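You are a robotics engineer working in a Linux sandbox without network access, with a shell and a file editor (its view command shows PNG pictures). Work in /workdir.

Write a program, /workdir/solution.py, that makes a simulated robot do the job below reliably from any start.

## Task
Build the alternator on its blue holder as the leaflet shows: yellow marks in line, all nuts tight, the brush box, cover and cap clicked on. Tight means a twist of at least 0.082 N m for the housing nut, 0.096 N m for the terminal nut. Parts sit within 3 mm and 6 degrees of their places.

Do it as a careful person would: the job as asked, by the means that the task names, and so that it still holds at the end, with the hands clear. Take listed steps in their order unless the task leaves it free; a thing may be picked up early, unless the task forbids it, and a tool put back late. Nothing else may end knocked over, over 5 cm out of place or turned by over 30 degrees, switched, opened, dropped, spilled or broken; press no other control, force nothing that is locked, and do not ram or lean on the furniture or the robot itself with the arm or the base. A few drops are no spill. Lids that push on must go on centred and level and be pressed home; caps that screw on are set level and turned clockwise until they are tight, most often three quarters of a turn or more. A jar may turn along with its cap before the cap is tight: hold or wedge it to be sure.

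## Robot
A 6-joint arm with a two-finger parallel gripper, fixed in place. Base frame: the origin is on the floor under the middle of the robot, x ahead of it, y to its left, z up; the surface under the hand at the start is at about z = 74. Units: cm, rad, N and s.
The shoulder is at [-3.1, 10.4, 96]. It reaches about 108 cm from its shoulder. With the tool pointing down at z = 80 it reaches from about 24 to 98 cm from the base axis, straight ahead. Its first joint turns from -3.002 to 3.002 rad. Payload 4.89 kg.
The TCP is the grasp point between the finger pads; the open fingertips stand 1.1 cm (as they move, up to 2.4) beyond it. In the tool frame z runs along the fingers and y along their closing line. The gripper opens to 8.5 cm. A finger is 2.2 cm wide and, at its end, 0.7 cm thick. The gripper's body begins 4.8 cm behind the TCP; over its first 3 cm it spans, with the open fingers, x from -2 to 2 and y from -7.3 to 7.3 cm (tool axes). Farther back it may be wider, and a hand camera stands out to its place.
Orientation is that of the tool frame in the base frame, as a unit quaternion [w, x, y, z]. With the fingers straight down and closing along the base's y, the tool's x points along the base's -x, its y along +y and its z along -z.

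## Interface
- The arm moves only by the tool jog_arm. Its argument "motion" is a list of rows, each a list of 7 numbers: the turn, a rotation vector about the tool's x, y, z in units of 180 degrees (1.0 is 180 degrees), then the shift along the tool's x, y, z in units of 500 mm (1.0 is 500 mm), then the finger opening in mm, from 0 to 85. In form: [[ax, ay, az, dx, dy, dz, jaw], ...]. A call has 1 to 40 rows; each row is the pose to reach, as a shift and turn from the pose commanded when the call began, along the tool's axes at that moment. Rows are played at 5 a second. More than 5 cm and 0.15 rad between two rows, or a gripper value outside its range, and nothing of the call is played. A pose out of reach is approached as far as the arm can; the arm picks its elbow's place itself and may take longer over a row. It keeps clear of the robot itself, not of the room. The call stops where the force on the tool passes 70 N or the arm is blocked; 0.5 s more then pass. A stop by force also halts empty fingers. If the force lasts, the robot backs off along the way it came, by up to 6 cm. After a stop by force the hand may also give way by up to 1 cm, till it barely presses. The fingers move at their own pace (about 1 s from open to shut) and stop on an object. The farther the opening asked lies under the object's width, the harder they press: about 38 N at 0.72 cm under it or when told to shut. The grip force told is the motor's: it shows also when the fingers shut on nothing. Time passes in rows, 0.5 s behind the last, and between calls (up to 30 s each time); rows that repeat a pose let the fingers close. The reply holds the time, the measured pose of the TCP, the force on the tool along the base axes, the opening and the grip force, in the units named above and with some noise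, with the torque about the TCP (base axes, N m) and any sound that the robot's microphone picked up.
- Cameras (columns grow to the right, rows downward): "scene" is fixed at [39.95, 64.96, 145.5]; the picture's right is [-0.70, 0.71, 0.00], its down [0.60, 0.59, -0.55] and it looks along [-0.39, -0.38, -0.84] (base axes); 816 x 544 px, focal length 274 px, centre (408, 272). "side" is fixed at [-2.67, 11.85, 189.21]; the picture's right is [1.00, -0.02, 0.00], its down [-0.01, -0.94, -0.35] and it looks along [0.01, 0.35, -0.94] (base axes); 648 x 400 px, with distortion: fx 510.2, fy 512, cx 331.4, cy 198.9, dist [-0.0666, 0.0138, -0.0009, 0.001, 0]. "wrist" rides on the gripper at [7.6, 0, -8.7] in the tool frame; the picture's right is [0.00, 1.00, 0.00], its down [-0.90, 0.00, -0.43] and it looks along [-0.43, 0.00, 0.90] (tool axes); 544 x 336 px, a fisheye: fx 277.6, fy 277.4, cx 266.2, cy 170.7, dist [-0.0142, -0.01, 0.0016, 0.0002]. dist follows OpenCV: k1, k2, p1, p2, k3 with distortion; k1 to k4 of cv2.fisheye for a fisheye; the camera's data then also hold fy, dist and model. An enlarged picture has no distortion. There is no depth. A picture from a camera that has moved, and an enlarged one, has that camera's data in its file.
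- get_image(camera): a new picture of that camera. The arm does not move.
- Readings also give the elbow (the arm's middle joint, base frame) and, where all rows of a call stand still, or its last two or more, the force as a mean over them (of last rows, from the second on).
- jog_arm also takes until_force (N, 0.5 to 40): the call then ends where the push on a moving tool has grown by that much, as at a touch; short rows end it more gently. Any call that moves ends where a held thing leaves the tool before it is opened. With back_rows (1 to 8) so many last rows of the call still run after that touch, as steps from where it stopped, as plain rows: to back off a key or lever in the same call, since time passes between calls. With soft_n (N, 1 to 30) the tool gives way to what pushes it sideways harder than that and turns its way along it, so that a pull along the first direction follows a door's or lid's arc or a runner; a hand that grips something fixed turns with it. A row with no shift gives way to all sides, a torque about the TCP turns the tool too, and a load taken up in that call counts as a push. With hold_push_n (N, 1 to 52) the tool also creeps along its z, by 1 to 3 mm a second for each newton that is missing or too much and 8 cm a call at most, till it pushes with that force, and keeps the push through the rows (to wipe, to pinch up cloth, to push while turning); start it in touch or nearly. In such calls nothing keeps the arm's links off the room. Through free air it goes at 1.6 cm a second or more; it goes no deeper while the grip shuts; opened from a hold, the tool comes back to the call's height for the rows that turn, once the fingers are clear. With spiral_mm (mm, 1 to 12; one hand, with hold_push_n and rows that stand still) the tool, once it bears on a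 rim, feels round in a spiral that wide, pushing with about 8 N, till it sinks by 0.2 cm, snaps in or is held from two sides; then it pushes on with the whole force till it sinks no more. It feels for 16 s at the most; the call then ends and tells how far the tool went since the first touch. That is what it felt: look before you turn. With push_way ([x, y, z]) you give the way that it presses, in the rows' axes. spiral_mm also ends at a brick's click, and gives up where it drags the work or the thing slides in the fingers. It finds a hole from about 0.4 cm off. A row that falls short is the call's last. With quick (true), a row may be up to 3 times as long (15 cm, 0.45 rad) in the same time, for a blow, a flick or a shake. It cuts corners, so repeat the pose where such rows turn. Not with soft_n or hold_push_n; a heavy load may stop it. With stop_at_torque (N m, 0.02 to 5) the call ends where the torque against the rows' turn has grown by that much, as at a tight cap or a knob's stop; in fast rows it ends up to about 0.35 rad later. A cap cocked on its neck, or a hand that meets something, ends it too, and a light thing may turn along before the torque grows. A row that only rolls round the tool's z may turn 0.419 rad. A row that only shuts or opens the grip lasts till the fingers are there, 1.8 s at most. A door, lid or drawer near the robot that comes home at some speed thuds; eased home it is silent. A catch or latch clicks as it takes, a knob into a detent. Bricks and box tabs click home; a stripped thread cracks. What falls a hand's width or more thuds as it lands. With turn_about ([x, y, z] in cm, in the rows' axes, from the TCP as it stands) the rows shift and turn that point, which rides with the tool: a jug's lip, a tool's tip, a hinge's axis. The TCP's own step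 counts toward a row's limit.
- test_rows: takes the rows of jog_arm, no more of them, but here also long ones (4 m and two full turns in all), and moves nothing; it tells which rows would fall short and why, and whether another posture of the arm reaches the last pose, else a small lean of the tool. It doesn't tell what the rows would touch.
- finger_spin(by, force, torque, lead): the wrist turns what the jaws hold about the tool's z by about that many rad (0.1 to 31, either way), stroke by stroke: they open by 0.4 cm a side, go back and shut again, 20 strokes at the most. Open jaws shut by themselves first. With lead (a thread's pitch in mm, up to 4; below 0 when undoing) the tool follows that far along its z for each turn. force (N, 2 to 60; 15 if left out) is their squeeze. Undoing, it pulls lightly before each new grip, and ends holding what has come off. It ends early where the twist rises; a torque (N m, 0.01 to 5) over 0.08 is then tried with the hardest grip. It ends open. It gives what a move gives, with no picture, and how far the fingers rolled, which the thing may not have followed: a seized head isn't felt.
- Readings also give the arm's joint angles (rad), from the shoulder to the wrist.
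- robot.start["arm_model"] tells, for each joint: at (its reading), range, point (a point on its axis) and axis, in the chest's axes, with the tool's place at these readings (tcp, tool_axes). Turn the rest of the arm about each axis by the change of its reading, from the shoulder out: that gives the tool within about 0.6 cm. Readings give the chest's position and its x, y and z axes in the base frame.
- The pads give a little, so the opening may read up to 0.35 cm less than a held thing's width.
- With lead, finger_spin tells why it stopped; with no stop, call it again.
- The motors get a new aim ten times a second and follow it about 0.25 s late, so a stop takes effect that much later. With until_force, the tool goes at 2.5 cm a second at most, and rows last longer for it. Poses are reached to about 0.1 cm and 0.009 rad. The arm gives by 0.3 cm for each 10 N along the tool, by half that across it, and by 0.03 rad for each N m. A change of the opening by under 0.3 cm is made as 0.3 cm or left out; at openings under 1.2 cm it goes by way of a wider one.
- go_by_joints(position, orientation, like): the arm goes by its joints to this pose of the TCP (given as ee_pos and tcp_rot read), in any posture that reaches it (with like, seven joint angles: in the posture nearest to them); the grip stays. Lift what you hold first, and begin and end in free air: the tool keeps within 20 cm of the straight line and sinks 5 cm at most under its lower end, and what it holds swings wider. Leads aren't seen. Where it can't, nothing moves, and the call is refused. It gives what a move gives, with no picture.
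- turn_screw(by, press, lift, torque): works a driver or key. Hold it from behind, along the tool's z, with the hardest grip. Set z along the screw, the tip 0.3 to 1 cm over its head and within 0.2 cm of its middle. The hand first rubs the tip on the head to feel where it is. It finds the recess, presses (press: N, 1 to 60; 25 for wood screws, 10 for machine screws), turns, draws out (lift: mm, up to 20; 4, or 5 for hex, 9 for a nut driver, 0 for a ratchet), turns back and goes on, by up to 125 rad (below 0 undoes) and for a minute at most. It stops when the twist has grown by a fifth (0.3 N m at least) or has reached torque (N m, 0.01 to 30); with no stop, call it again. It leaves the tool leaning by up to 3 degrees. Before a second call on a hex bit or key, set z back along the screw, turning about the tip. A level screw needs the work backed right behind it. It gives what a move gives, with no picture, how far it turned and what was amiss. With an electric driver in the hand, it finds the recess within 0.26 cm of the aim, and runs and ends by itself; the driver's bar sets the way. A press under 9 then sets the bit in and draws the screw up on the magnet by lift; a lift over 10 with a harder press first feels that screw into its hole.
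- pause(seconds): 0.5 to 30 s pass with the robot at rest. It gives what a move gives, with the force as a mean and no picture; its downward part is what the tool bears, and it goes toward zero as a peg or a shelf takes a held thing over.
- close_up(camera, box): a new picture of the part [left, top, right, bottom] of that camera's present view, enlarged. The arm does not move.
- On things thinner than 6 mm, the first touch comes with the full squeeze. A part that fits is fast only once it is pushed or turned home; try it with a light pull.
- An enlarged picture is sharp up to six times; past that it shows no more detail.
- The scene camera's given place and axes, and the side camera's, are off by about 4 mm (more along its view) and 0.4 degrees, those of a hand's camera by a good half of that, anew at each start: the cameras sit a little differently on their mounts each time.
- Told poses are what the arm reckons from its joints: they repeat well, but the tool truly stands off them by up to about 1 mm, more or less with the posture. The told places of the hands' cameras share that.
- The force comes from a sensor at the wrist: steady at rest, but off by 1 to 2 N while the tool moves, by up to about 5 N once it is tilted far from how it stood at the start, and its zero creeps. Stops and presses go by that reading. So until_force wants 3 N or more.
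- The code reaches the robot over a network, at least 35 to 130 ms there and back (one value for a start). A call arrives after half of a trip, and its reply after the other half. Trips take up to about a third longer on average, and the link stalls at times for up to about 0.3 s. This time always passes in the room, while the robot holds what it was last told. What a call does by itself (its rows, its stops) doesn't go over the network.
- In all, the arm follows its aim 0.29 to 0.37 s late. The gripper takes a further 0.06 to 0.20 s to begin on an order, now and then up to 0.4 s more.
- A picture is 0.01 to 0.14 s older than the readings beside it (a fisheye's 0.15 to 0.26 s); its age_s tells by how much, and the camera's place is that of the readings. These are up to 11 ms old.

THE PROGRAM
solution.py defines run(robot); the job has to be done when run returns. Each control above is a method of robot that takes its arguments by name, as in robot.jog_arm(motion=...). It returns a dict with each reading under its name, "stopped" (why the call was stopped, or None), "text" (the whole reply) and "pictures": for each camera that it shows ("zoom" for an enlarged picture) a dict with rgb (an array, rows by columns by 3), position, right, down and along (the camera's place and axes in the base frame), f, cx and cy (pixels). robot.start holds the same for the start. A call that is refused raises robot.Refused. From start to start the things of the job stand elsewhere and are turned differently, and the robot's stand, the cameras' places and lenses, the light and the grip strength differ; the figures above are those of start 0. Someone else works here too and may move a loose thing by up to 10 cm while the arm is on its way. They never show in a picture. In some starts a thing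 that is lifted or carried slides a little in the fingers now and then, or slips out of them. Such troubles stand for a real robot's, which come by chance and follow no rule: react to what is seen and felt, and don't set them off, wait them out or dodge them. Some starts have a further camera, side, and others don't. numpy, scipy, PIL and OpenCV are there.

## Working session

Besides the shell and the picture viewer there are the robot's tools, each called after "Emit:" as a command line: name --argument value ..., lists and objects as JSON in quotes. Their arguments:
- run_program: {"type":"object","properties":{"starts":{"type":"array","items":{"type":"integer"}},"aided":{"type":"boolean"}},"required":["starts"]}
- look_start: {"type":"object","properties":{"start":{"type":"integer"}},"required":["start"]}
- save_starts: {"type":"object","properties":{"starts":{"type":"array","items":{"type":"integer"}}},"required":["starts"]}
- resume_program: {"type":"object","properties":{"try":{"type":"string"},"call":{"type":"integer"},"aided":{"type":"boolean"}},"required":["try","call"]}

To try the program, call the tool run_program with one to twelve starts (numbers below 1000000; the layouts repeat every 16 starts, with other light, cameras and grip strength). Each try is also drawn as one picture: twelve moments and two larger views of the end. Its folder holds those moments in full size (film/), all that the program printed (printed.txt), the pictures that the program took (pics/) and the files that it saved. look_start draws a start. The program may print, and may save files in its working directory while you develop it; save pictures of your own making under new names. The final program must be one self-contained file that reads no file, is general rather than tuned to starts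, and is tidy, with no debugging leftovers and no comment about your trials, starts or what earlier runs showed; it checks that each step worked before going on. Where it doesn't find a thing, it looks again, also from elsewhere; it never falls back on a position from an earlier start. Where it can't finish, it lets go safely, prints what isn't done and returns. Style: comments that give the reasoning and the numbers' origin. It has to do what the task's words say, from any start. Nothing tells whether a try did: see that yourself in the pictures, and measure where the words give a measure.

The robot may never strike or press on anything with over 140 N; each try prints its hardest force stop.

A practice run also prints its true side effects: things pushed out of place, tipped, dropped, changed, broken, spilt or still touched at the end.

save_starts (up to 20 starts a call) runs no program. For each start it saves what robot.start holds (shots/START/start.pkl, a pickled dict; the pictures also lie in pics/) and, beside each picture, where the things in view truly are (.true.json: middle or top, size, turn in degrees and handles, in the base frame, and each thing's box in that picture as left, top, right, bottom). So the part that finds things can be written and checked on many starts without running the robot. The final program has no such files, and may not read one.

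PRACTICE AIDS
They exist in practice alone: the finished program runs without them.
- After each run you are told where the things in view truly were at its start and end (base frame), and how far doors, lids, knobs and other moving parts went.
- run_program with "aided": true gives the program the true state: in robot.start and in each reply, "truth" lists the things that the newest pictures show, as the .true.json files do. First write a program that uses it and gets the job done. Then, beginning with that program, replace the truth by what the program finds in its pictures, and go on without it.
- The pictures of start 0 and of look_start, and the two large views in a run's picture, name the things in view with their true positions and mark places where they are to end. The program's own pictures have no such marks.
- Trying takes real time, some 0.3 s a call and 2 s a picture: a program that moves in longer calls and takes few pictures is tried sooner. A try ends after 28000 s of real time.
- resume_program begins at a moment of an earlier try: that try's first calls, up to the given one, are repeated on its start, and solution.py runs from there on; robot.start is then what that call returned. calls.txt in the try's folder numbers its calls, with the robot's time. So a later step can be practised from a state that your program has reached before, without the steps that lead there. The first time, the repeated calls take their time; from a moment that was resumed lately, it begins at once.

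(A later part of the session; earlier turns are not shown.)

```bash
cd /workdir && cat src/h_job.py
```

```text
# ------------------------------------------------------------------------------------------
# The job
# ------------------------------------------------------------------------------------------

SEATED = 0.22           # of the 3 mm that a part may be off
PITCH = 0.125
FLAT = PI / 3           # from one flat of a nut to the next
STUD_TIP = Shape(0.06, 0).ring(0.2, 0.0).wall(0.283, -1.2, -0.2).solid(0.283, -1.5, -0.1)
STUD_TOP, TERMINAL_TOP = 13.4, 18.47
NUT_PLAY = 0.8          # the fingers open this much wider than a nut, to pass its corners
TIGHT = {"housing nut": 0.082, "terminal nut": 0.096}       # N m, as the task asks
TWIST_MARGIN = 0.07     # a reading errs by 0.012 N m, and the thread's own friction is 0.01
SNUG = 0.09             # while the hand rolls, the reading's noise reaches 0.05


class Builder(Handler):
    def __init__(self, robot):
        super().__init__(robot)
        self.stack = None       # the frame in which the seats lie

    def part(self, name):
        """The loose part of that name that is nearest to the hand."""
        loose = [part for part in self.parts if part.name == name and not part.built]
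        return min(loose, key=lambda part: norm(part.pose.p - self.arm.tool.p) if part.pose else math.inf)

    def seats(self, name, at=None):
        height, place, yaws, _ = SEATS[name]
        at = place if at is None else at
        if yaws is None:
            # A nut is set on with the hand as far back as it may roll, for a long first stroke.
            p = self.stack.out([*at, height])
            return [Pose.level(p, hand_yaw(self.arm.rolled(p, self.sweep(at)[0])) - PI / 2)]
        return [self.stack @ Pose.level((*at, height), yaw) for yaw in yaws]

    def sweep(self, at):
        """How far the hand may roll either way at a nut."""
        way = TERMINAL - at
        if not 0.1 < norm(way) < 4.0:
            return -2.65, 2.65
        # Beside the terminal stud, only the hand's narrow side clears it, and by 30 degrees at most.
        p, yaw = self.stack.out([*at, 15.0]), self.stack.yaw + math.atan2(way[1], way[0])
        middle = min((self.arm.roll(hand_pose(p, yaw + flip)) for flip in (0, PI)), key=abs)
        return middle - FLAT / 2, middle + FLAT / 2

    def hemmed_in(self, part, seats):
        """Whether a part stands where the alternator will, or so near that it could not be taken then."""
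        finished, own = self.finished(), part.columns()
        near = (cdist(own[:, :2], finished[:, :2]) - own[:, 2:3] - finished[:, 2]).min()
        # The hand that puts in the first parts needs 5 cm beside the housing, below the rotor's top.
        return near < (5.0 if SHAPES[part.name].height > 8 else 1.0) or near < 20 and not self.choices(
            part, seats, np.vstack([self.columns(but=part), finished]))

    def make_room(self):
        """Moves the parts aside that are hemmed in.  One that has toppled is first stood up."""
        for name in list(SEATS)[1:]:
            seats = self.seats(name, STUDS[0] if name == "housing nut" else None)
            for part in 2 * [part for part in self.standing() if part.name == name]:
                if self.hemmed_in(part, seats):
                    say("make room", name)  #D
                    self.persist(part, functools.partial(self.shift, part, seats))

    def persist(self, part, step):
        """Does a step, and after a trouble sorts things out and does it again."""
        last = None
        for _ in range(7):
            try:
                if last:
                    self.recover(part, last)
                if not part.pose:
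                    self.search_for(part)
                return step()
            except Trouble as trouble:
                print(f"Trying again: {trouble}.")
                last = trouble
        raise GiveUp(f"the {part.name} would not go in")

    def recover(self, part, trouble):
        arm = self.arm
        arm.rest(1.0)
        if self.holding():
            self.put_back()
        elif self.held:
            self.let_go()
            self.withdraw()
            self.search_for(part)
        else:
            arm.fingers(max(arm.jaw, arm.opening + NUT_PLAY * part.built))
            self.withdraw()
            if isinstance(trouble, Gone) or part.pose and self.perched(part) and not part.built:
                self.search_for(part)

    def put_back(self):
        """Draws the held part off the stack, if it is there, and stands it on the bench."""
        arm = self.arm
        if norm((arm.tool.p - self.holder.pose.p)[:2]) < 7:
            height, _, _, above = SEATS[self.held.name]
            arm.move(arm.aim.raised(max(0.0, above - self.depth(self.holder.pose.raised(height)))), 1.0)
        self.set_down()

    def fetch(self, part, seats):
        """Takes a part so that it can be built in.  If need be, it is first moved or stood up."""
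        for _ in range(6):
            if self.take(part, seats):
                return
            self.shift(part, seats)
        raise GiveUp(f"the fingers cannot get at the {part.name}")

    def bring(self, part, seats):
        """Fetches a part and holds it over the handiest of its like seats."""
        arm, above = self.arm, SEATS[part.name][3]
        arm.snapped = False
        self.fetch(part, seats)
        loose = np.vstack([self.others] + [other.columns() for other in self.standing() if not other.built])

        def merit(seat):
            hand = self.hand_for(seat)
            return (arm.reaches(hand), min(gap(hand.out(hand_points(round(arm.opening + 1.5, 1))), loose), 1.5)
                    - 0.1 * abs(arm.roll(hand) - arm.roll(arm.tool)))

        seat = max(seats, key=merit)
        self.go(self.hand_for(seat).raised(above + 1.0))
        arm.rest()
        self.check_hand()
        arm.move(self.hand_for(seat).raised(above), 0.5)
        return seat

    def sight(self, seat, at, height):
        """Shifts a seat by as much as the stud under the held part stands off its place."""
        tip = Pose(self.stack.out([*at, height]))
        view = self.eye.look(tip.p - 0.5 * UP, 1.5)
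        seen = fit(STUD_TIP, tip, [view], (0.15, 0.15, 0.01, 0, 0, 0))
        note("stud", type("P", (), dict(name="stud", shape=STUD_TIP)), seen, view, support(STUD_TIP, seen, view), tip, seen)  #D
        if support(STUD_TIP, seen, view) > 0.5 and norm(seen.p - tip.p) < 0.3:
            seat = seat.shifted((seen.p - tip.p) * [1, 1, 0])
        self.arm.move(self.hand_for(seat).raised(height - self.stack.into(seat.p)[2] + 0.5), 0.5)
        return seat

    def lower(self, seat, short=0.0):
        """Lowers the held part until it rests, at most `short` over the seat."""
        arm = self.arm
        arm.feel(self.hand_for(seat).raised(-0.4), 6.0, 0.3)
        st(self, "lowered", seat)  #D
        if self.depth(seat) > short + SEATED:
            with contextlib.suppress(Trouble):      # it may be home, and only have slid in the fingers
                self.check_hand()
        if self.depth(seat) > short + SEATED:
            arm.press(10.0, spiral_mm=3)
            st(self, "spiral", seat)  #D
            arm.feel(arm.aim.raised(-self.depth(seat) - 0.4), 6.0, 0.3)
            st(self, "lowered", seat)  #D
        if self.depth(seat) > short + SEATED:
            raise Trouble(f"the {self.held.name} stopped {self.depth(seat):.1f} cm short of its seat")

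    def push(self, part, seat, force):
        """Presses on the part's middle with the shut fingers.  Tells how far it then stood over its seat."""
        arm = self.arm
        top = max(z for x, y, _, z in part.shape.bulk if x == y == 0)
        hand = Pose(seat.p + (top + tip_reach(0)) * UP, hand_pose(seat.p, hand_yaw(arm.tool)).R)
        arm.move(hand.raised(2.0), 1.0)
        arm.fingers(0.0)
        arm.feel(hand.raised(-0.4), 4.0, 0.2)
        arm.press(force, 8)
        st(self, "pushed"); say("   over seat", arm.tool.p[2] - hand.p[2], arm.heard)  #D
        over = arm.tool.p[2] - hand.p[2]
        arm.move(hand.raised(2.0), 1.0)
        return over

    def measure(self, part, seat):
        """Looks at a part on the stack from two places.  Tells how well its outline then fits."""
        arm, views = self.arm, []
        self.withdraw()
        arm.jaw = WIDE_OPEN
        hand = hand_pose(seat.p + (part.shape.height + 4.5 + 1.2 * part.shape.size) * UP, hand_yaw(arm.tool))
        for back in (3, -5):
            self.go(self.drawn_back(hand.shifted(back * hand.R[:, 0])))
            arm.rest()
            views.append(self.look_at(part, seat, 1.2))
        # A fit that begins at the seat could latch on to the wrong edges of a part that stands high.
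        slack = (0.1, 0.1, 0.3, 0.02, 0.02, 0.03)
        poses = [fit(part.shape, seat.raised(high), views, slack) for high in (0.0, 0.3, 0.6, 0.9)]
        scores = [mean_support(part.shape, pose, views) for pose in poses]
        best = int(np.argmax(np.array(scores) + [0.05, 0, 0, 0]))
        pose = part.pose = poses[best]
        for k, view in enumerate(views): note(f"ver{k}", part, pose, view, support(part.shape, pose, view), quiet=True)  #D
        say("CONFIRM", part.name, self.holder.pose.into(pose.p), "off", pose.p - seat.p, f"tilt {pose.tilt:.3f} yaw {wrap(pose.yaw - seat.yaw):.3f} sup", np.array(scores))  #D
        return scores[best]

    def confirm(self, part, seat):
        """Checks that a part sits within the 3 mm and 6 degrees allowed."""
        score, pose = self.measure(part, seat), part.pose
        off = pose.p - seat.p
        if score < 0.25 or norm(off[:2]) > 0.3 or abs(off[2]) > 0.33 or norm(rotvec(pose.R @ seat.R.T)) > 0.1:
            raise Trouble(f"the {part.name} does not sit right")
        part.built = True

    def set_in(self, part, short=0.0):
        """Brings a part to rest at most `short` over its seat.  One that has fallen in by itself stays there."""
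        seats, grip = self.seats(part.name), GRIPS[part.name][0]
        homes = [seat for seat in seats if norm((part.pose.p - seat.p)[:2]) < 0.25
                 and -0.3 < part.pose.p[2] - seat.p[2] < short + SEATED and part.pose.tilt + part.shape.tilt < 0.08
                 and (not part.shape.period or abs(wrap(part.pose.yaw - seat.yaw)) < 0.1)]
        for seat in homes:
            if self.go_to_any([self.drawn_back(seat @ grip.hand(yaw)) for yaw in grip.yaws]):
                return seat
        seat = self.bring(part, seats)
        if part.name in ("rectifier", "bush", "cap"):
            seat = self.sight(seat, TERMINAL, TERMINAL_TOP)
        self.lower(seat, short)
        return seat

    def lay(self, part):
        """A part that goes in by its weight."""
        # The outer finger meets the housing's rim just before the stator is home.
        seat = self.set_in(part, 0.25 * (part.name == "stator"))
        if self.held:
            self.let_go()
        self.confirm(part, seat)
        if part.name == "slip ring housing":
            # It has a millimetre of play on the studs, and carries all that follows.
            self.stack = Pose.level([*part.pose.p[:2], self.bench], part.pose.yaw)

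    def sink(self, part):
        """The large bearing: the fingers meet its seat's rim 0.75 cm before it is home."""
        seat = self.set_in(part, 0.75)
        if self.held:
            self.let_go(0.6)
        if self.push(part, seat, 15.0) > SEATED:
            part.pose = seat.raised(1.0)
            raise Trouble(f"the {part.name} is cocked in its seat")
        self.confirm(part, seat)

    def click(self, part):
        """A part that snaps on."""
        arm = self.arm
        seat = self.set_in(part, 0.5)
        if self.held:
            arm.press(20.0, 8)
            st(self, "pressed", seat)  #D
            arm.move(arm.aim.raised(0.03 * arm.force[2]))
            self.let_go(0.8)
        for force in (35.0, 50.0):      # the cover takes about 28 N
            if not arm.snapped:
                self.push(part, seat, force)
        if not arm.snapped:
            raise Trouble(f"the {part.name} did not click")
        self.confirm(part, seat)

    def nut_hand(self, nut):
        """The hand on two of a nut's flats, rolled back as far as it may be."""
        grip = GRIPS[nut.name][0]
        hand = Pose.level(nut.pose.p, nut.pose.yaw) @ grip.hand(grip.yaws[0])
        low = self.sweep(nut.stud)[0] - 0.1
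        return self.arm.rolled(hand.p, low + (self.arm.roll(hand) - low) % FLAT)

    def get_onto(self, nut):
        """Lowers the open fingers round a nut on its stud."""
        hand = self.nut_hand(nut)
        self.arm.jaw = GRIPS[nut.name][0].width + NUT_PLAY
        self.go(self.drawn_back(hand, self.arm.jaw))
        if not self.arm.feel(hand, 6.0, 0.45):
            raise Trouble(f"the fingers touched something at the {nut.name}")

    def regrip(self, nut):
        arm, width = self.arm, GRIPS[nut.name][0].width
        if not arm.regrip(self.nut_hand(nut), width + NUT_PLAY, width - HARD_GRIP) or arm.opening < width - 0.4:
            raise Trouble(f"the fingers lost the {nut.name}")

    def turn_nut(self, nut, angle, **how):
        """One stroke, of that angle at most.  Tells whether it went all the way."""
        arm = self.arm
        start = arm.roll(arm.tool)
        through = arm.stroke(min(angle, self.sweep(nut.stud)[1] - arm.roll(arm.aim)), **how)
        z = nut.pose.p[2] - PITCH * (arm.roll(arm.tool) - start) / (2 * PI)
        nut.pose = Pose.level([*nut.pose.p[:2], max(z, self.bench + SEATS[nut.name][0])], hand_yaw(arm.tool) - PI / 2)
        say(f"  stroke {arm.roll(arm.tool) - start:.2f} z {z - self.bench:.3f} w {arm.opening} F", arm.force, "T", arm.torque[2], arm.stopped[:40], arm.heard)  #D
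        return through

    def start_nut(self, nut, stud):
        """Sets a nut on a stud and gives it a first turn, with a light push so that the thread takes."""
        top = TERMINAL_TOP if nut.name == "terminal nut" else STUD_TOP
        seat = self.sight(self.bring(nut, self.seats(nut.name, stud)), stud, top)
        # It slips over the stud's point and rests on the thread, 0.65 cm below the tip.
        self.lower(seat, top - 0.6 - SEATS[nut.name][0])
        nut.pose, nut.stud, nut.built, self.held = seat.raised(self.depth(seat)), stud, True, None
        self.turn_nut(nut, 2 * PI, hold_push_n=4.0)

    def run_down(self, nut):
        """Turns a nut until it bears on its seat."""
        arm, floor = self.arm, self.bench + SEATS[nut.name][0]
        if norm(arm.tool.p - self.nut_hand(nut).p) > 0.6:
            self.get_onto(nut)
        low, high = self.sweep(nut.stud)
        turns, bears = (nut.pose.p[2] - floor) / PITCH + 2, False
        for _ in range(math.ceil(turns * 2 * PI / (high - low))):
            self.regrip(nut)
            bears = not self.turn_nut(nut, 2 * PI, stop_at_torque=SNUG) and nut.pose.p[2] < floor + 0.2
            if bears:
                break
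        if not self.leave_nut(nut) or not bears:
            raise Trouble(f"the {nut.name} is not down yet")

    def leave_nut(self, nut):
        """Lets go of a nut and measures it.  Tells whether it is down on its seat."""
        axis, floor = nut.pose.p[:2], self.bench + SEATS[nut.name][0]
        self.arm.fingers(GRIPS[nut.name][0].width + NUT_PLAY)
        self.measure(nut, nut.pose)
        # The stud, as the nut was set on it, tells the axis better than these pictures do.
        nut.pose = Pose.level([*axis, max(floor, nut.pose.p[2] - 0.04)], nut.pose.yaw)
        return nut.pose.p[2] < floor + SEATED

    def tighten(self, nut):
        """Turns a nut on in small steps, until it stands the twist that makes it tight.  Tells how far it went."""
        arm, width, wanted = self.arm, GRIPS[nut.name][0].width, TIGHT[nut.name] + TWIST_MARGIN
        self.get_onto(nut)
        zero = 0.0
        for _ in range(3):
            arm.rest()
            zero += arm.torque[2] / 3
        arm.fingers(width - HARD_GRIP)
        twists, turned = [0.0], 0.0
        while turned < 2 * PI:
            if arm.roll(arm.aim) > self.sweep(nut.stud)[1] - 0.05:
                self.regrip(nut)
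            # On a nut that stands fast the twist grows by up to 0.8 N m a radian, so no step overshoots.
            step = max(0.05, 1.2 * (wanted - twists[-1]))
            self.turn_nut(nut, step)
            twists.append(arm.torque[2] - zero)
            turned += step
            # Where the flats have prised the fingers this far apart, they are about to slip over the corners.
            if min(twists[-2:]) > wanted or arm.opening > 1.1 * width and twists[-1] > wanted - TWIST_MARGIN / 2:
                say("tight", nut.name, zero, np.array(twists), turned)  #D
                nut.tight = True
                break
        if not self.leave_nut(nut) or not nut.tight:
            nut.tight = False
            raise Trouble(f"the {nut.name} is not tight yet")
        return turned

    def fasten(self, name, studs):
        """All the nuts of a kind are run down before any is made tight."""
        nuts = []
        for stud in studs:
            nut = self.part(name)
            self.persist(nut, functools.partial(self.start_nut, nut, stud))
            self.persist(nut, functools.partial(self.run_down, nut))
            nuts.append(nut)
            checkpoint(self, name)  #D
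        # A nut that still goes a good way draws the housing down, and may slacken those before it.
        for _ in range(3):
            turned = [self.persist(nut, functools.partial(self.tighten, nut)) for nut in nuts]
            if max(turned[1:], default=0.0) < 0.8:
                break

    def build(self):
        try:
            self.survey()
        except Trouble as trouble:
            print(f"Looking again: {trouble}.")
            self.withdraw()
            self.survey()
        self.stack, self.holder.built = self.holder.pose, True
        checkpoint(self, "survey")  #D
        self.make_room()
        self.assemble(SEATS)

    def assemble(self, names):
        for name in names:
            if name == "housing nut":
                self.fasten(name, [STUDS[k] for k in (0, 2, 1, 3)])     # crosswise
            elif name == "terminal nut":
                self.fasten(name, [TERMINAL])
            else:
                step = {"large bearing": self.sink, "brush box": self.click, "cover": self.click,
                        "cap": self.click}.get(name, self.lay)
                part = self.part(name)
                self.persist(part, functools.partial(step, part))
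            print(f"Done: {name}.")
            checkpoint(self, name)  #D

    def undone(self):
        return [part.name + (" (not tight)" if part.built else "") for part in self.parts
                if not part.built or part.name in TIGHT and not part.tight]

    def leave(self):
        """Sets down what the hand still holds, and takes the hand clear."""
        with contextlib.suppress(Trouble, GiveUp, self.robot.Refused):
            if self.held:
                self.put_back()
        with contextlib.suppress(Trouble, self.robot.Refused):
            if not self.held:
                self.arm.fingers(max(self.arm.jaw, self.arm.opening + 0.6))
            self.withdraw()
            self.arm.move(self.arm.aim.raised(5.0))


def run(robot):
    robot = Spy(robot)  #D
    builder = Builder(robot)
    try:
        builder.build()
        print("The alternator is built.")
    except (Trouble, GiveUp, robot.Refused) as reason:
        print(f"Stopped, as {reason}.  Not done: {', '.join(builder.undone())}.")
    builder.leave()
```

```bash
cd /workdir && cat src/c_vision.py src/c_wmap.py
```

```text
# ------------------------------------------------------------------------------------------
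# Vision: outlines are searched for in a picture, then fitted to its edges
# ------------------------------------------------------------------------------------------

def tip_reach(opening):
    """How far the fingertips stand beyond the TCP.  They swing on links 5.7 cm long."""
    return math.sqrt(5.7 ** 2 - (opening / 2 - 0.55) ** 2) - 3.25


def camera_pose(picture):
    axes = np.array([picture[k] for k in ("right", "down", "along")], float).T
    return Pose(picture["position"], turn(rotvec(axes)))


class View:
    """A picture without distortion, and where the hand was when it was taken."""

    def __init__(self, picture, tool=None, opening=0.0, fix=None):
        self.rgb = np.asarray(picture["rgb"])
        self.f, self.centre = picture["f"], np.array([picture["cx"], picture["cy"]])
        self.told = self.camera = camera_pose(picture)
        self.tool, self.opening = tool, opening
        if fix:
            self.correct(fix)
        # The root evens out the contrast of dark and bright parts.
        self.image = cv2.GaussianBlur(np.sqrt(self.rgb.astype(np.float32) / 255), (0, 0), 1.0)

    def correct(self, fix):
        """`fix` shifts and turns the camera from its told place, along the tool's axes."""
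        mount = Pose(self.told.p, self.tool.R)
        self.camera = mount @ fix @ mount.inverse() @ self.told

    def project(self, points):
        q = self.camera.into(points)
        return q[..., :2] / np.maximum(q[..., 2:], 1e-3) * self.f + self.centre

    def scale(self, point):
        """Pixels to a cm at that point."""
        return self.f / max(self.camera.into(point)[2], 1.0)

    def shows(self, points, margin=4):
        """Whether points lie in the picture and not behind a finger (2.2 cm wide)."""
        pixels = self.project(points)
        free = ((pixels > margin) & (pixels < np.array(self.rgb.shape[1::-1]) - 1 - margin)).all(-1)
        if self.tool:
            q, eye = self.tool.into(points), self.tool.into(self.camera.p)
            # The sight line crosses the fingers' near and far faces; does it meet one between?
            shares = [(x - q[..., 0]) / np.maximum(eye[0] - q[..., 0], 1e-3) for x in (-1.15, 1.15)]
            tip = tip_reach(self.opening) + 0.05
            below = (q[..., 2] - tip) / np.maximum(q[..., 2] - eye[2], 1e-3)
            first, last = np.maximum(np.maximum(shares[0], below), 0), shares[1]
            ends = [q + share[..., None] * (eye - q) for share in (first, last)]
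            aside = [np.abs(end[..., 1]) - self.opening / 2 for end in ends]
            free &= ~((last > first) & (aside[0] > -0.08) & (aside[1] < 0.9 + 0.5 * (tip - ends[1][..., 2])))
        return free

    def sample(self, image, points):
        pixels = self.project(points).astype(np.float32)
        return cv2.remap(image, pixels[..., 0], pixels[..., 1], cv2.INTER_LINEAR,
                         borderMode=cv2.BORDER_REPLICATE)

    def edges(self, points, tangents, window):
        """For each point the nearest strong edge across its tangent: normal, offset, strength."""
        pixels = self.project(points)
        along = self.project(points + 0.01 * tangents) - pixels
        along /= np.linalg.norm(along, axis=1, keepdims=True) + 1e-12
        normals = np.c_[-along[:, 1], along[:, 0]]
        steps = np.arange(-window - 2, window + 3)
        profile = 0
        for aside in (-1.5, 0.0, 1.5):
            at = (pixels + aside * along)[:, None] + normals[:, None] * steps[None, :, None]
            at = at.astype(np.float32)
            profile = profile + cv2.remap(self.image, at[..., 0], at[..., 1], cv2.INTER_LINEAR,
                                          borderMode=cv2.BORDER_REPLICATE) / 3
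        slope = np.linalg.norm(profile[:, 2:] - profile[:, :-2], axis=2) / 2
        before, here, after = slope[:, :-2], slope[:, 1:-1], slope[:, 2:]
        peaks = here * (here >= before) * (here >= after)
        best = np.argmax(np.sqrt(peaks) * np.exp(-0.5 * (steps[2:-2] / (0.8 * window)) ** 2), axis=1)
        a, b, c, strength = (v[np.arange(len(best)), best] for v in (before, here, after, peaks))
        offset = steps[2:-2][best] + np.clip(0.5 * (a - c) / np.minimum(a - 2 * b + c, -1e-9), -0.5, 0.5)
        # The wood's grain stays under 0.005 a pixel; the parts' edges have 0.02 and more.
        return normals, offset, np.clip((strength - 0.004) / 0.012, 0, 1)


def visible_edges(shape, pose, view):
    points, tangents = shape.seen_from(pose.into(view.camera.p))
    points, tangents = pose.out(points), tangents @ pose.R.T
    free = view.shows(points)
    return points[free], tangents[free], len(free)


def support(shape, pose, view):
    """The share of the outline in view that lies on an edge of the picture, within 0.3 mm."""
    points, tangents, count = visible_edges(shape, pose, view)
    if len(points) < 0.25 * count:
        return 0.0
    near = max(1.3, 0.03 * view.scale(points.mean(0)))
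    _, offset, strength = view.edges(points, tangents, math.ceil(near) + 2)
    share = float(np.mean(strength * (np.abs(offset) < near)))
    if shape in TOPPLED["rotor"]:
        # By their edges its two ends are much alike, but only one has rings redder than the shaft.
        own = pose @ shape.rest
        x, y, _ = own.into(view.camera.p)
        spots = own.out([[0.6 * heading(math.atan2(y, x) + a) + z * UP for z in (10.8, 12.5, 13.25)]
                         for a in (-0.7, -0.35, 0.0, 0.35, 0.7)])
        red, _, blue = np.log(view.sample(view.rgb, spots) + 6.0).T
        shaft, *rings = np.sort(red - blue)[:, -2]      # beside the white gleam that runs along them
        share *= 0.5 + 0.5 * ramp(max(rings) - shaft, 0.35, 0.6)
    return share


def fit(shape, start, views, slack, windows=(0.2, 0.12, 0.07, 0.05, 0.04), axes=np.eye(3), fix=None):
    """Moves the outline onto the edges of the views, by robust least squares.

    `slack` tells how far the pose may be off: three shifts and three turns along `axes`.  With
    `fix`, the camera's place on the hand is fitted too, and returned with the pose."""
    pivot = shape.points.mean(0)
    slack = np.r_[slack, [0.3] * 3 + [0.006] * 3] if fix else np.array(slack, float)
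    slack = np.maximum(slack, 1e-6)
    total, pose = np.zeros(len(slack)), start
    for window in windows:
        rows, misses, weights, scales = [], [], [], []
        for view in views:
            points, tangents, _ = visible_edges(shape, pose, view)
            if len(points) < 5:
                continue
            reach = max(3, round(window * view.scale(points.mean(0))))
            normals, offset, strength = view.edges(points, tangents, reach)
            q = view.camera.into(points)
            grad = view.f / q[:, 2:] * np.c_[normals, -(normals * q[:, :2]).sum(1) / q[:, 2]]
            push = grad @ view.camera.R.T
            row = [push @ axes, np.cross(points - pose.out(pivot), push) @ axes]
            if fix:
                row += [-push @ view.tool.R, -np.cross(points - view.camera.p, push) @ view.tool.R]
            rows.append(np.hstack(row))
            misses.append(offset)
            weights.append(strength)
            scales.append(np.full(len(offset), max(0.8, reach / 4)))
        if not rows:
            break
        rows, misses = np.vstack(rows), np.concatenate(misses)
        weights, scales = np.concatenate(weights), np.concatenate(scales)
        step = np.zeros(len(slack))
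        for _ in range(6):
            # Neighbouring points err together, so each counts as if it were good to 3 pixels.
            w = weights / (1 + ((misses - rows @ step) / scales) ** 2) / 3.0 ** 2
            step = np.linalg.solve(rows.T @ (rows * w[:, None]) + np.diag(slack ** -2),
                                   rows.T @ (w * misses) - total / slack ** 2)
        total += step
        R = turn(axes @ step[3:6]) @ pose.R
        pose = Pose(pose.out(pivot) + axes @ step[:3] - R @ pivot, R)
        if fix:
            fix = fix @ Pose(step[6:9], turn(step[9:]))
            for view in views:
                view.correct(fix)
    return (pose, fix) if fix else pose


def edge_field(view, centre, z, cell, half):
    """The edges of the picture, seen from above in the plane z, as doubled angles."""
    grid = np.arange(-half, half + 1) * cell
    points = np.dstack([*np.meshgrid(centre[0] + grid, centre[1] + grid), np.full((len(grid),) * 2, z)])
    blur = 0.5 * cell * view.scale([centre[0], centre[1], z])
    image = view.sample(cv2.GaussianBlur(view.image, (0, 0), blur) if blur > 1 else view.image, points)
    gx, gy = (cv2.Sobel(image, cv2.CV_32F, *d, scale=1 / 8) for d in ((1, 0), (0, 1)))
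    # Every clear edge counts alike, so that a glint does not outweigh a whole outline.
    weight = view.shows(points, 1) / ((gx * gx + gy * gy).sum(2) + 0.02 ** 2)
    return [cv2.GaussianBlur(np.float32(term.sum(2) * weight), (0, 0), 0.6)
            for term in (gx * gx - gy * gy, 2 * gx * gy)]


def search(shape, view, centre, radius, count=3, leans=(np.eye(3),), yaws=None):
    """The likeliest poses of a shape within `radius` of `centre`: upright, or with those leans."""
    size = np.linalg.norm(shape.points[:, :2], axis=1).max()
    cell = max(0.04 + 0.018 * size, 1.0 / view.scale(centre))
    reach = math.ceil(radius / cell)
    pad = math.ceil((size + 1.2) / cell)
    low, span = yaws or (0.0, shape.period)
    turns = math.ceil(span * size / (2 * cell)) if span else 1
    poses = [Pose(centre, lean @ turn((low + k * span / turns) * UP)) for lean in leans for k in range(turns)]
    base = centre[2] + np.median(shape.points[:, 2])
    fields, width, eye = {}, 2 * reach + 1, view.camera.p
    scores = np.zeros((len(poses), width, width), np.float32)
    for k, pose in enumerate(poses):
        points, tangents = shape.seen_from(pose.into(eye))
        ends = [pose.out(points), pose.out(points + 0.01 * tangents)]
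        # Each point is looked up in the plane nearest to its height, as the camera sees it there.
        layers = base + 1.5 * np.round((ends[0][:, 2] - base) / 1.5)
        ends = [eye + (p - eye) * ((layers - eye[2]) / (p[:, 2] - eye[2]))[:, None] for p in ends]
        angles = 2 * np.arctan2(*(ends[1] - ends[0])[:, 1::-1].T)
        cells = np.clip(np.round((ends[0] - centre)[:, :2] / cell).astype(int), -pad, pad) + pad
        ways = -np.c_[np.cos(angles), np.sin(angles)] / len(points)
        for z, (i, j), way in zip(layers.tolist(), cells.tolist(), ways.tolist()):
            if z not in fields:
                fields[z] = edge_field(view, centre, z, cell, reach + pad)
            for field, share in zip(fields[z], way):
                cv2.scaleAdd(field[j:j + width, i:i + width], share, scores[k], scores[k])
    found = []
    for _ in range(count):
        k, j, i = np.unravel_index(np.argmax(scores), scores.shape)
        found.append(poses[k].shifted(np.array([i - reach, j - reach, 0]) * cell))
        scores[np.arange(k - 3, k + 4) % len(poses), max(j - 3, 0):j + 4, max(i - 3, 0):i + 4] = -1
    return found


def mean_support(shape, pose, views):
    return float(np.mean([support(shape, pose, view) for view in views]))


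def best_of(shape, poses, views):
    """The pose that fits the views best, after its support."""
    return max(((mean_support(shape, pose, views), pose) for pose in poses), key=lambda pair: pair[0])


def find(shape, views, centre, radius):
    """The best fitting level pose near `centre`, with its support."""
    poses = [fit(shape, pose, views, shape.on_bench, (0.3, 0.2, 0.12, 0.07, 0.05, 0.04)[not shape.tilt:])
             for view in views for pose in search(shape, view, centre, radius)]
    return best_of(shape, poses, views)


def find_anyhow(shape, views, last, radius, heights):
    """Poses at any tilt, near the one that a part had before it fell, with its foot between those heights."""
    size = np.linalg.norm(shape.points[:, :2], axis=1).max()
    # Small round parts may stand at any slant; the others lie nearly level, or toppled.
    rings = 2 if shape.tilt or shape.period and size < 4 else 6 if size < 2 else 3
    unit = min(0.27, 1.2 / shape.size)
    slants = [[turn(k * unit * heading(a)) for a in every(2 * PI / n)]
              for k, n in enumerate((1, 6, 10, 14, 18, 20)[:rings])]
    yaws = (last.yaw - 0.6, 1.2) if size > 4 and shape.period and not shape.tilt else None      # big parts hardly spin
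    step, slack, poses = np.clip(3.0 / size, 0.9, 2.4), (0.5, 0.5, 0.5, 0.15, 0.15, 0.2), []
    for z, view, leans in itertools.product(np.arange(heights[0], heights[1] + step, step), views, slants):
        for pose in search(shape, view, np.r_[last.p[:2], z], radius, 2, leans, yaws):
            # One view tells the sight line on which it lies; all of them, how far along that line.
            pose = fit(shape, pose, [view], (0.3, 0.3, 0.1, 0.1, 0.1, 0.1), (0.25, 0.15, 0.08))
            sight = pose.out(shape.middle) - view.camera.p
            poses.append(best_of(shape, [pose.shifted(sight * dz / sight[2])
                                         for dz in np.arange(-0.6 * step, 0.6 * step, 0.12)], views))
    poses = [fit(shape, pose, views, slack) for _, pose in sorted(poses, key=lambda pair: -pair[0])[:10]]
    return sorted(((mean_support(shape, pose, views), pose) for pose in poses), key=lambda pair: -pair[0])

# ------------------------------------------------------------------------------------------
# The bench from above: colours tell where to look for each part, and what stands in the way
# ------------------------------------------------------------------------------------------

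LOG = []  #D
WOOD, GREY, PALE, DARK, BRASS, COPPER, RED, BLUE = range(8)

# For each part, plainest first: the height of its face, the radius from which on the bench is
# bare, and rings round its axis: (colour, inner radius, outer radius, share of that colour).
LOOKS = {
    "slip ring housing": (3.5, 7.2, [(PALE, 1.2, 5.3, 1.0)]),
    "drive end housing": (2.5, 7.2, [(PALE, 1.0, 5.3, 0.7)]),
    "cover": (3.5, 6.2, [(DARK, 0.0, 5.1, 0.9)]),
    "stator": (4.2, 6.0, [(COPPER, 3.95, 4.6, 0.8)]),
    "rectifier": (1.0, 5.4, [(GREY, 2.4, 4.6, 0.5), (RED, 2.6, 3.6, 0.1), (WOOD, 0.0, 1.8, 0.8)]),
    "rotor": (8.3, 4.8, [(GREY, 0.0, 3.6, 1.0), (DARK, 2.4, 3.6, 0.25)]),
    "regulator": (1.0, 2.5, [(BLUE, 0.0, 1.7, 0.5)]),
    "bush": (1.8, 1.9, [(RED, 0.0, 0.9, 1.0)]),
    "brush box": (1.8, 3.3, [(COPPER, 0.0, 1.2, 1.0)]),
    "large bearing": (1.0, 2.5, [(GREY, 0.8, 1.7, 1.0), (DARK, 1.1, 1.4, 0.3), (PALE, 0.8, 1.7, 0.15)]),
    "sleeve": (0.8, 2.4, [(GREY, 1.0, 1.6, 0.7)]),
    "small bearing": (0.8, 2.1, [(RED, 0.7, 1.3, 0.7)]),
    "housing nut": (0.8, 1.5, [(BRASS, 0.0, 0.7, 0.55)]),
    "cap": (1.0, 1.6, [(DARK, 0.0, 0.7, 0.8)]),
    "terminal nut": (0.8, 1.6, [(COPPER, 0.0, 0.8, 0.3)]),
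}
TOPPLED_LOOKS = {**LOOKS, "rotor": (5.0, 8.0, [(GREY, 0.0, 2.8, 1.0)])}


def tints(view):
    """Red over green, blue over green and brightness, as logarithms: a cast only shifts them."""
    logs = np.log(cv2.GaussianBlur(view.rgb.astype(np.float32), (0, 0), 0.8) + 6)
    return np.dstack([logs[..., 0] - logs[..., 1], logs[..., 2] - logs[..., 1], logs[..., 1]])


def wood_tint(views, spots):
    """Most of the spots are bare bench, so their median is the wood."""
    return np.median(np.vstack([view.sample(tints(view), spots[None])[view.shows(spots[None])]
                                for view in views]), axis=0)


def colour_maps(view, wood):
    """How far each pixel is of each colour, from 0 to 255.  Sheen pales a colour but keeps its hue."""
    red, blue, light = (tints(view) - wood).transpose(2, 0, 1)
    bare = np.hypot(red, blue) < 0.06
    light = light - (np.median(light[bare]) if bare.mean() > 0.02 else 0)     # exposure varies
    red, blue = red + 0.165, blue - 0.185                                       # wood against steel
    depth, hue = np.hypot(red, blue), np.degrees(np.arctan2(-blue, red))

    def of_hue(middle, half, least):
        return ramp(np.abs(hue - middle), half + 5, half - 3) * ramp(depth, 0.7 * least, least)

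    # Where red is overexposed, copper turns yellow.
    unclipped = ramp(cv2.GaussianBlur(view.rgb[..., 0], (0, 0), 0.8).astype(np.float32), 240, 220)

    # Seen from straight above, copper gleams in the wood's own colour, but brighter than its grain gets.
    coarse = np.clip(128 + 80 * light[::4, ::4], 0, 255).astype(np.uint8)
    around = cv2.resize(cv2.medianBlur(coarse, 15), light.shape[::-1]) / 80 - 1.6
    gleam = ramp(light - around, 0.12, 0.2) * of_hue(47, 16, 0.12)
    grey = ramp(depth, 0.13, 0.08)
    # Wooden blocks are of a deeper colour than the bench, or brighter for their depth.
    bench = of_hue(47, 14, 0.12) * ramp(depth + 0.22 * np.maximum(light, -0.2), 0.41, 0.36)
    maps = [bench * (1 - gleam), grey, grey * ramp(light, -0.25, 0.1), grey * ramp(light, 0.0, -0.25),
            of_hue(80, 16, 0.25) * unclipped, np.maximum(of_hue(42, 16, 0.48), 0.5 * gleam),
            of_hue(0, 16, 0.22), of_hue(-125, 35, 0.25)]
    return np.dstack([np.uint8(255 * share) for share in maps])


def blue_spots(pictures, shoulder, height):
    """Places within reach where a fixed camera shows a blue patch amid wood, the likeliest first."""
    grid = np.arange(-100.0, 100.0)
    points = np.dstack([*np.meshgrid(grid, grid), np.full((200, 200), height + 1.5)])
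    away = np.linalg.norm((points - shoulder)[..., :2], axis=2)
    score = np.zeros(away.shape)
    for name in set(pictures) - {"wrist"}:
        view = View(pictures[name])
        red, green, blue = np.log(view.sample(view.rgb, points).astype(np.float32) + 8).transpose(2, 0, 1)
        shown = view.shows(points).astype(np.float32)
        patch = cv2.GaussianBlur(shown * (blue - red > 0.35) * (blue - green > 0.08), (0, 0), 4)
        wood = cv2.GaussianBlur(shown * (red - blue > 0.15) * (red > green), (0, 0), 12)
        score += patch * (0.05 + wood) * (away > 35) * (away < 90)
    while score.max() > 0.04:
        best = points[np.unravel_index(score.argmax(), score.shape)]
        yield best - 1.5 * UP
        score[np.linalg.norm(points - best, axis=2) < 14] = 0


class Chart:
    """Views from several places, laid over one another in the holder's frame."""

    CELL = 0.2

    def __init__(self, views, frame, spots, wood):
        self.views, self.frame = views, frame
        self.colours = [colour_maps(view, wood) for view in views]
        self.bare = [cv2.erode(cv2.medianBlur(np.ascontiguousarray(colours[..., WOOD]), 5), np.ones((7, 7)))
                     for colours in self.colours]
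        spots = frame.into(spots)
        self.low, self.high = np.round(spots.min(0)) - 12, np.round(spots.max(0)) + 12
        self.planes = {}
        self.tops = self.carve()
        # The leaflet, with its pictures of parts, and the wall are all that is both tall and wide.
        tall = cv2.morphologyEx((self.tops > 25).astype(np.uint8), cv2.MORPH_OPEN, np.ones((3, 3)))
        _, labels, stats, _ = cv2.connectedComponentsWithStats(tall)
        self.walls = (tall > 0) & (stats[labels, cv2.CC_STAT_AREA] > 150)
        self.from_walls = cv2.resize(cv2.distanceTransform((~self.walls).astype(np.uint8), cv2.DIST_L2, 5),
                                     self.grid(0.0, self.CELL).shape[1::-1])

    def grid(self, z, cell):
        x, y = np.meshgrid(*(np.arange(a + cell / 2, b, cell) for a, b in zip(self.low[:2], self.high[:2])))
        return self.frame.out(np.dstack([x, y, np.full(x.shape, z)]))

    def plane(self, z):
        """The mean colours at a height, and where any of the views shows bare bench through it."""
        if z not in self.planes:
            points = self.grid(z, self.CELL)
            total, weights, empty = np.zeros((*points.shape[:2], 8), np.float32), 0.01, 0
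            for view, colours, bare in zip(self.views, self.colours, self.bare):
                way = view.camera.p - points
                weight = np.float32(view.shows(points) * way[..., 2] ** 2 / (way ** 2).sum(2))
                total += weight[..., None] * np.dstack([view.sample(colours[..., k:k + 4], points) for k in (0, 4)])
                weights += weight
                empty = np.maximum(empty, view.sample(bare, points) * (weight > 0))
            self.planes[z] = np.uint8(total / weights[..., None]), empty
        return [image / np.float32(255) for image in self.planes[z]]

    def inside(self, circles, cell):
        """The cells of the grid that lie in any of the circles (x, y, radius)."""
        mask = np.zeros(self.grid(0.0, cell).shape[:2], np.uint8)
        for x, y, radius in circles:
            middle = (self.frame.into([x, y, self.frame.p[2]]) - self.low)[:2] / cell - 0.5
            cv2.circle(mask, [int(v) for v in 16 * middle], int(16 * radius / cell), 1, -1, shift=4)
        return mask

    def ring_mean(self, image, inner, outer):
        steps = np.arange(-round(outer / self.CELL), round(outer / self.CELL) + 1) * self.CELL
        r = np.hypot(*np.meshgrid(steps, steps))
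        ring = ((r >= inner) & (r <= outer)).astype(np.float32)
        return cv2.filter2D(image.astype(np.float32), -1, ring / ring.sum(), borderType=cv2.BORDER_CONSTANT)

    def likely_places(self, looks, taken):
        """The places whose colours suit a part's looks best, outside the taken circles (x, y, radius)."""
        z, clear, rings = looks
        colours, empty = self.plane(z)
        points = self.grid(0.0, self.CELL)
        known = self.inside(taken, self.CELL)
        # A part stands by itself, and no view sees the bench through its face.
        around = self.ring_mean(np.maximum(np.maximum(empty, known), 0.5 * (self.from_walls < 1.5)), clear, clear + 0.8)
        score = (self.from_walls > 0.6 * clear) * (1 - known) * ramp(around, *((0.2, 0.5) if clear > 4 else (0.6, 0.9)))
        score *= ramp(self.ring_mean(1 - empty, *rings[0][1:3]), 0.2, 0.7 * rings[0][3] + 0.2)
        for colour, inner, outer, share in rings:
            mean = self.ring_mean(colours[..., colour] * (1 - known * (z < 5)), inner, outer)
            score *= ramp(mean, 0, share) * (0.95 + 0.05 * mean)
        while score.max() > 0.1:
            best = np.unravel_index(score.argmax(), score.shape)
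            yield float(score[best]), points[best]
            score[np.linalg.norm(points - points[best], axis=2) < max(2.0, rings[0][2])] = 0

    def pick(self, name, shapes, taken):
        """The best of a part's shapes and its pose, by colours and outline together; or no pose."""
        best, choice = 0.15, (shapes[0], None)
        for shape in shapes:
            looks = (TOPPLED_LOOKS if shape.tilt else LOOKS)[name]
            # The grey floor along the bench's edge yields many false places for the grey parts.
            for colours, place in itertools.islice(self.likely_places(looks, taken), 40):
                if colours > best:
                    outline, pose = self.check(shape, place)
                    LOG.append((name, shape.tilt, colours, outline, place.copy()))  #D
                    if outline > 0.45 and colours * outline > best:
                        best, choice = colours * outline, (shape, pose)
        return choice

    def check(self, shape, place):
        """Fits an outline near a place, in the best views of it."""
        points = place + shape.points
        views = [view for view in self.views if view.shows(points).mean() > 0.85]
        views = sorted(views, key=lambda view: norm((view.camera.p - place)[:2]))[:3]
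        if not views:
            return 0.0, None
        reach = 0.6 + 0.2 * np.abs(shape.points[:, :2]).max()
        poses = [fit(shape, pose, views[:1], shape.on_bench) for pose in search(shape, views[0], place, reach, 2)]
        # The views disagree by a few mm until the camera is calibrated, so each fits on its own.
        scores = [np.mean([support(shape, fit(shape, pose, [view], shape.on_bench, (0.3, 0.15, 0.08)), view)
                           for view in views]) for pose in poses]
        return max(scores), poses[int(np.argmax(scores))]

    def carve(self):
        """How high things stand on each square cm: all room is free through which bare wood shows."""
        layers = [self.grid(z, 1.0) for z in np.arange(0.5, 28.0)]
        free, shown = np.zeros(np.shape(layers)[:3], bool), False
        for view, bare in zip(self.views, self.bare):
            for k, layer in enumerate(layers):
                free[k] |= view.shows(layer) & (view.sample(bare, layer) > 0.8 * 255)
            shown |= view.shows(layers[0], 12)
        shown = cv2.erode(shown.astype(np.uint8), np.ones((5, 5)))
        tops = (np.cumprod(~free, axis=0).sum(0) * shown).astype(np.uint8)
        # Brown pictures on the leaflet pass for wood and cut slits into it; those are filled.
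        return np.where(tops > 0, cv2.morphologyEx(tops, cv2.MORPH_CLOSE, np.ones((5, 5))), 0)

    def block(self):
        """The columns of the wooden block for the rotor, if it shows.  Carving makes it thrice as tall as it is."""
        feet, bulk = self.grid(0.0, 1.0), cv2.blur(((self.tops > 3) & ~self.walls).astype(np.float32), (9, 9))
        for _ in range(8):
            place = feet[np.unravel_index(bulk.argmax(), bulk.shape)]
            score, pose = self.check(SHAPES["block"], place)
            if score > 0.8:
                say("block", self.frame.into(pose.p), score)  #D
                return SHAPES["block"].columns(pose)
            bulk[np.linalg.norm(feet - place, axis=2) < 5] = 0
        return np.zeros((0, 4))

    def obstacles(self, known):
        """Columns for all that stands outside the known circles.  Mere fringes of those are dropped."""
        block = self.block()
        rest = (self.tops > 0) * (1 - self.inside(np.vstack([known, block[:, :3] + [0, 0, 1.2]]), 1.0))
        rest = (rest > 0) & (cv2.dilate(cv2.erode(rest, np.ones((2, 2))), np.ones((3, 3))) > 0)
        feet, tops = self.grid(0.0, 1.0), self.tops.astype(float)
        # No wood shows above the leaflet, so its slope is added here: it leans back by 30 degrees.
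        y = self.frame.into(feet)[..., 1]
        behind = self.walls & (y > 0)
        if behind.any():
            fronts = np.where(behind, y, np.inf).min(0)[behind.any(0)]
            slope = 1.0 + 1.73 * np.maximum(y - np.percentile(fronts, 20), 0)
            near = (cv2.dilate(behind.astype(np.uint8), np.ones((1, 13))) > 0) & (slope > 1)
            tops = np.where(behind, slope, np.where(near, np.minimum(tops, slope), tops))
        return np.vstack([block, np.c_[feet[rest][:, :2], np.full(rest.sum(), 0.7), (feet[..., 2] + tops)[rest]]])
```

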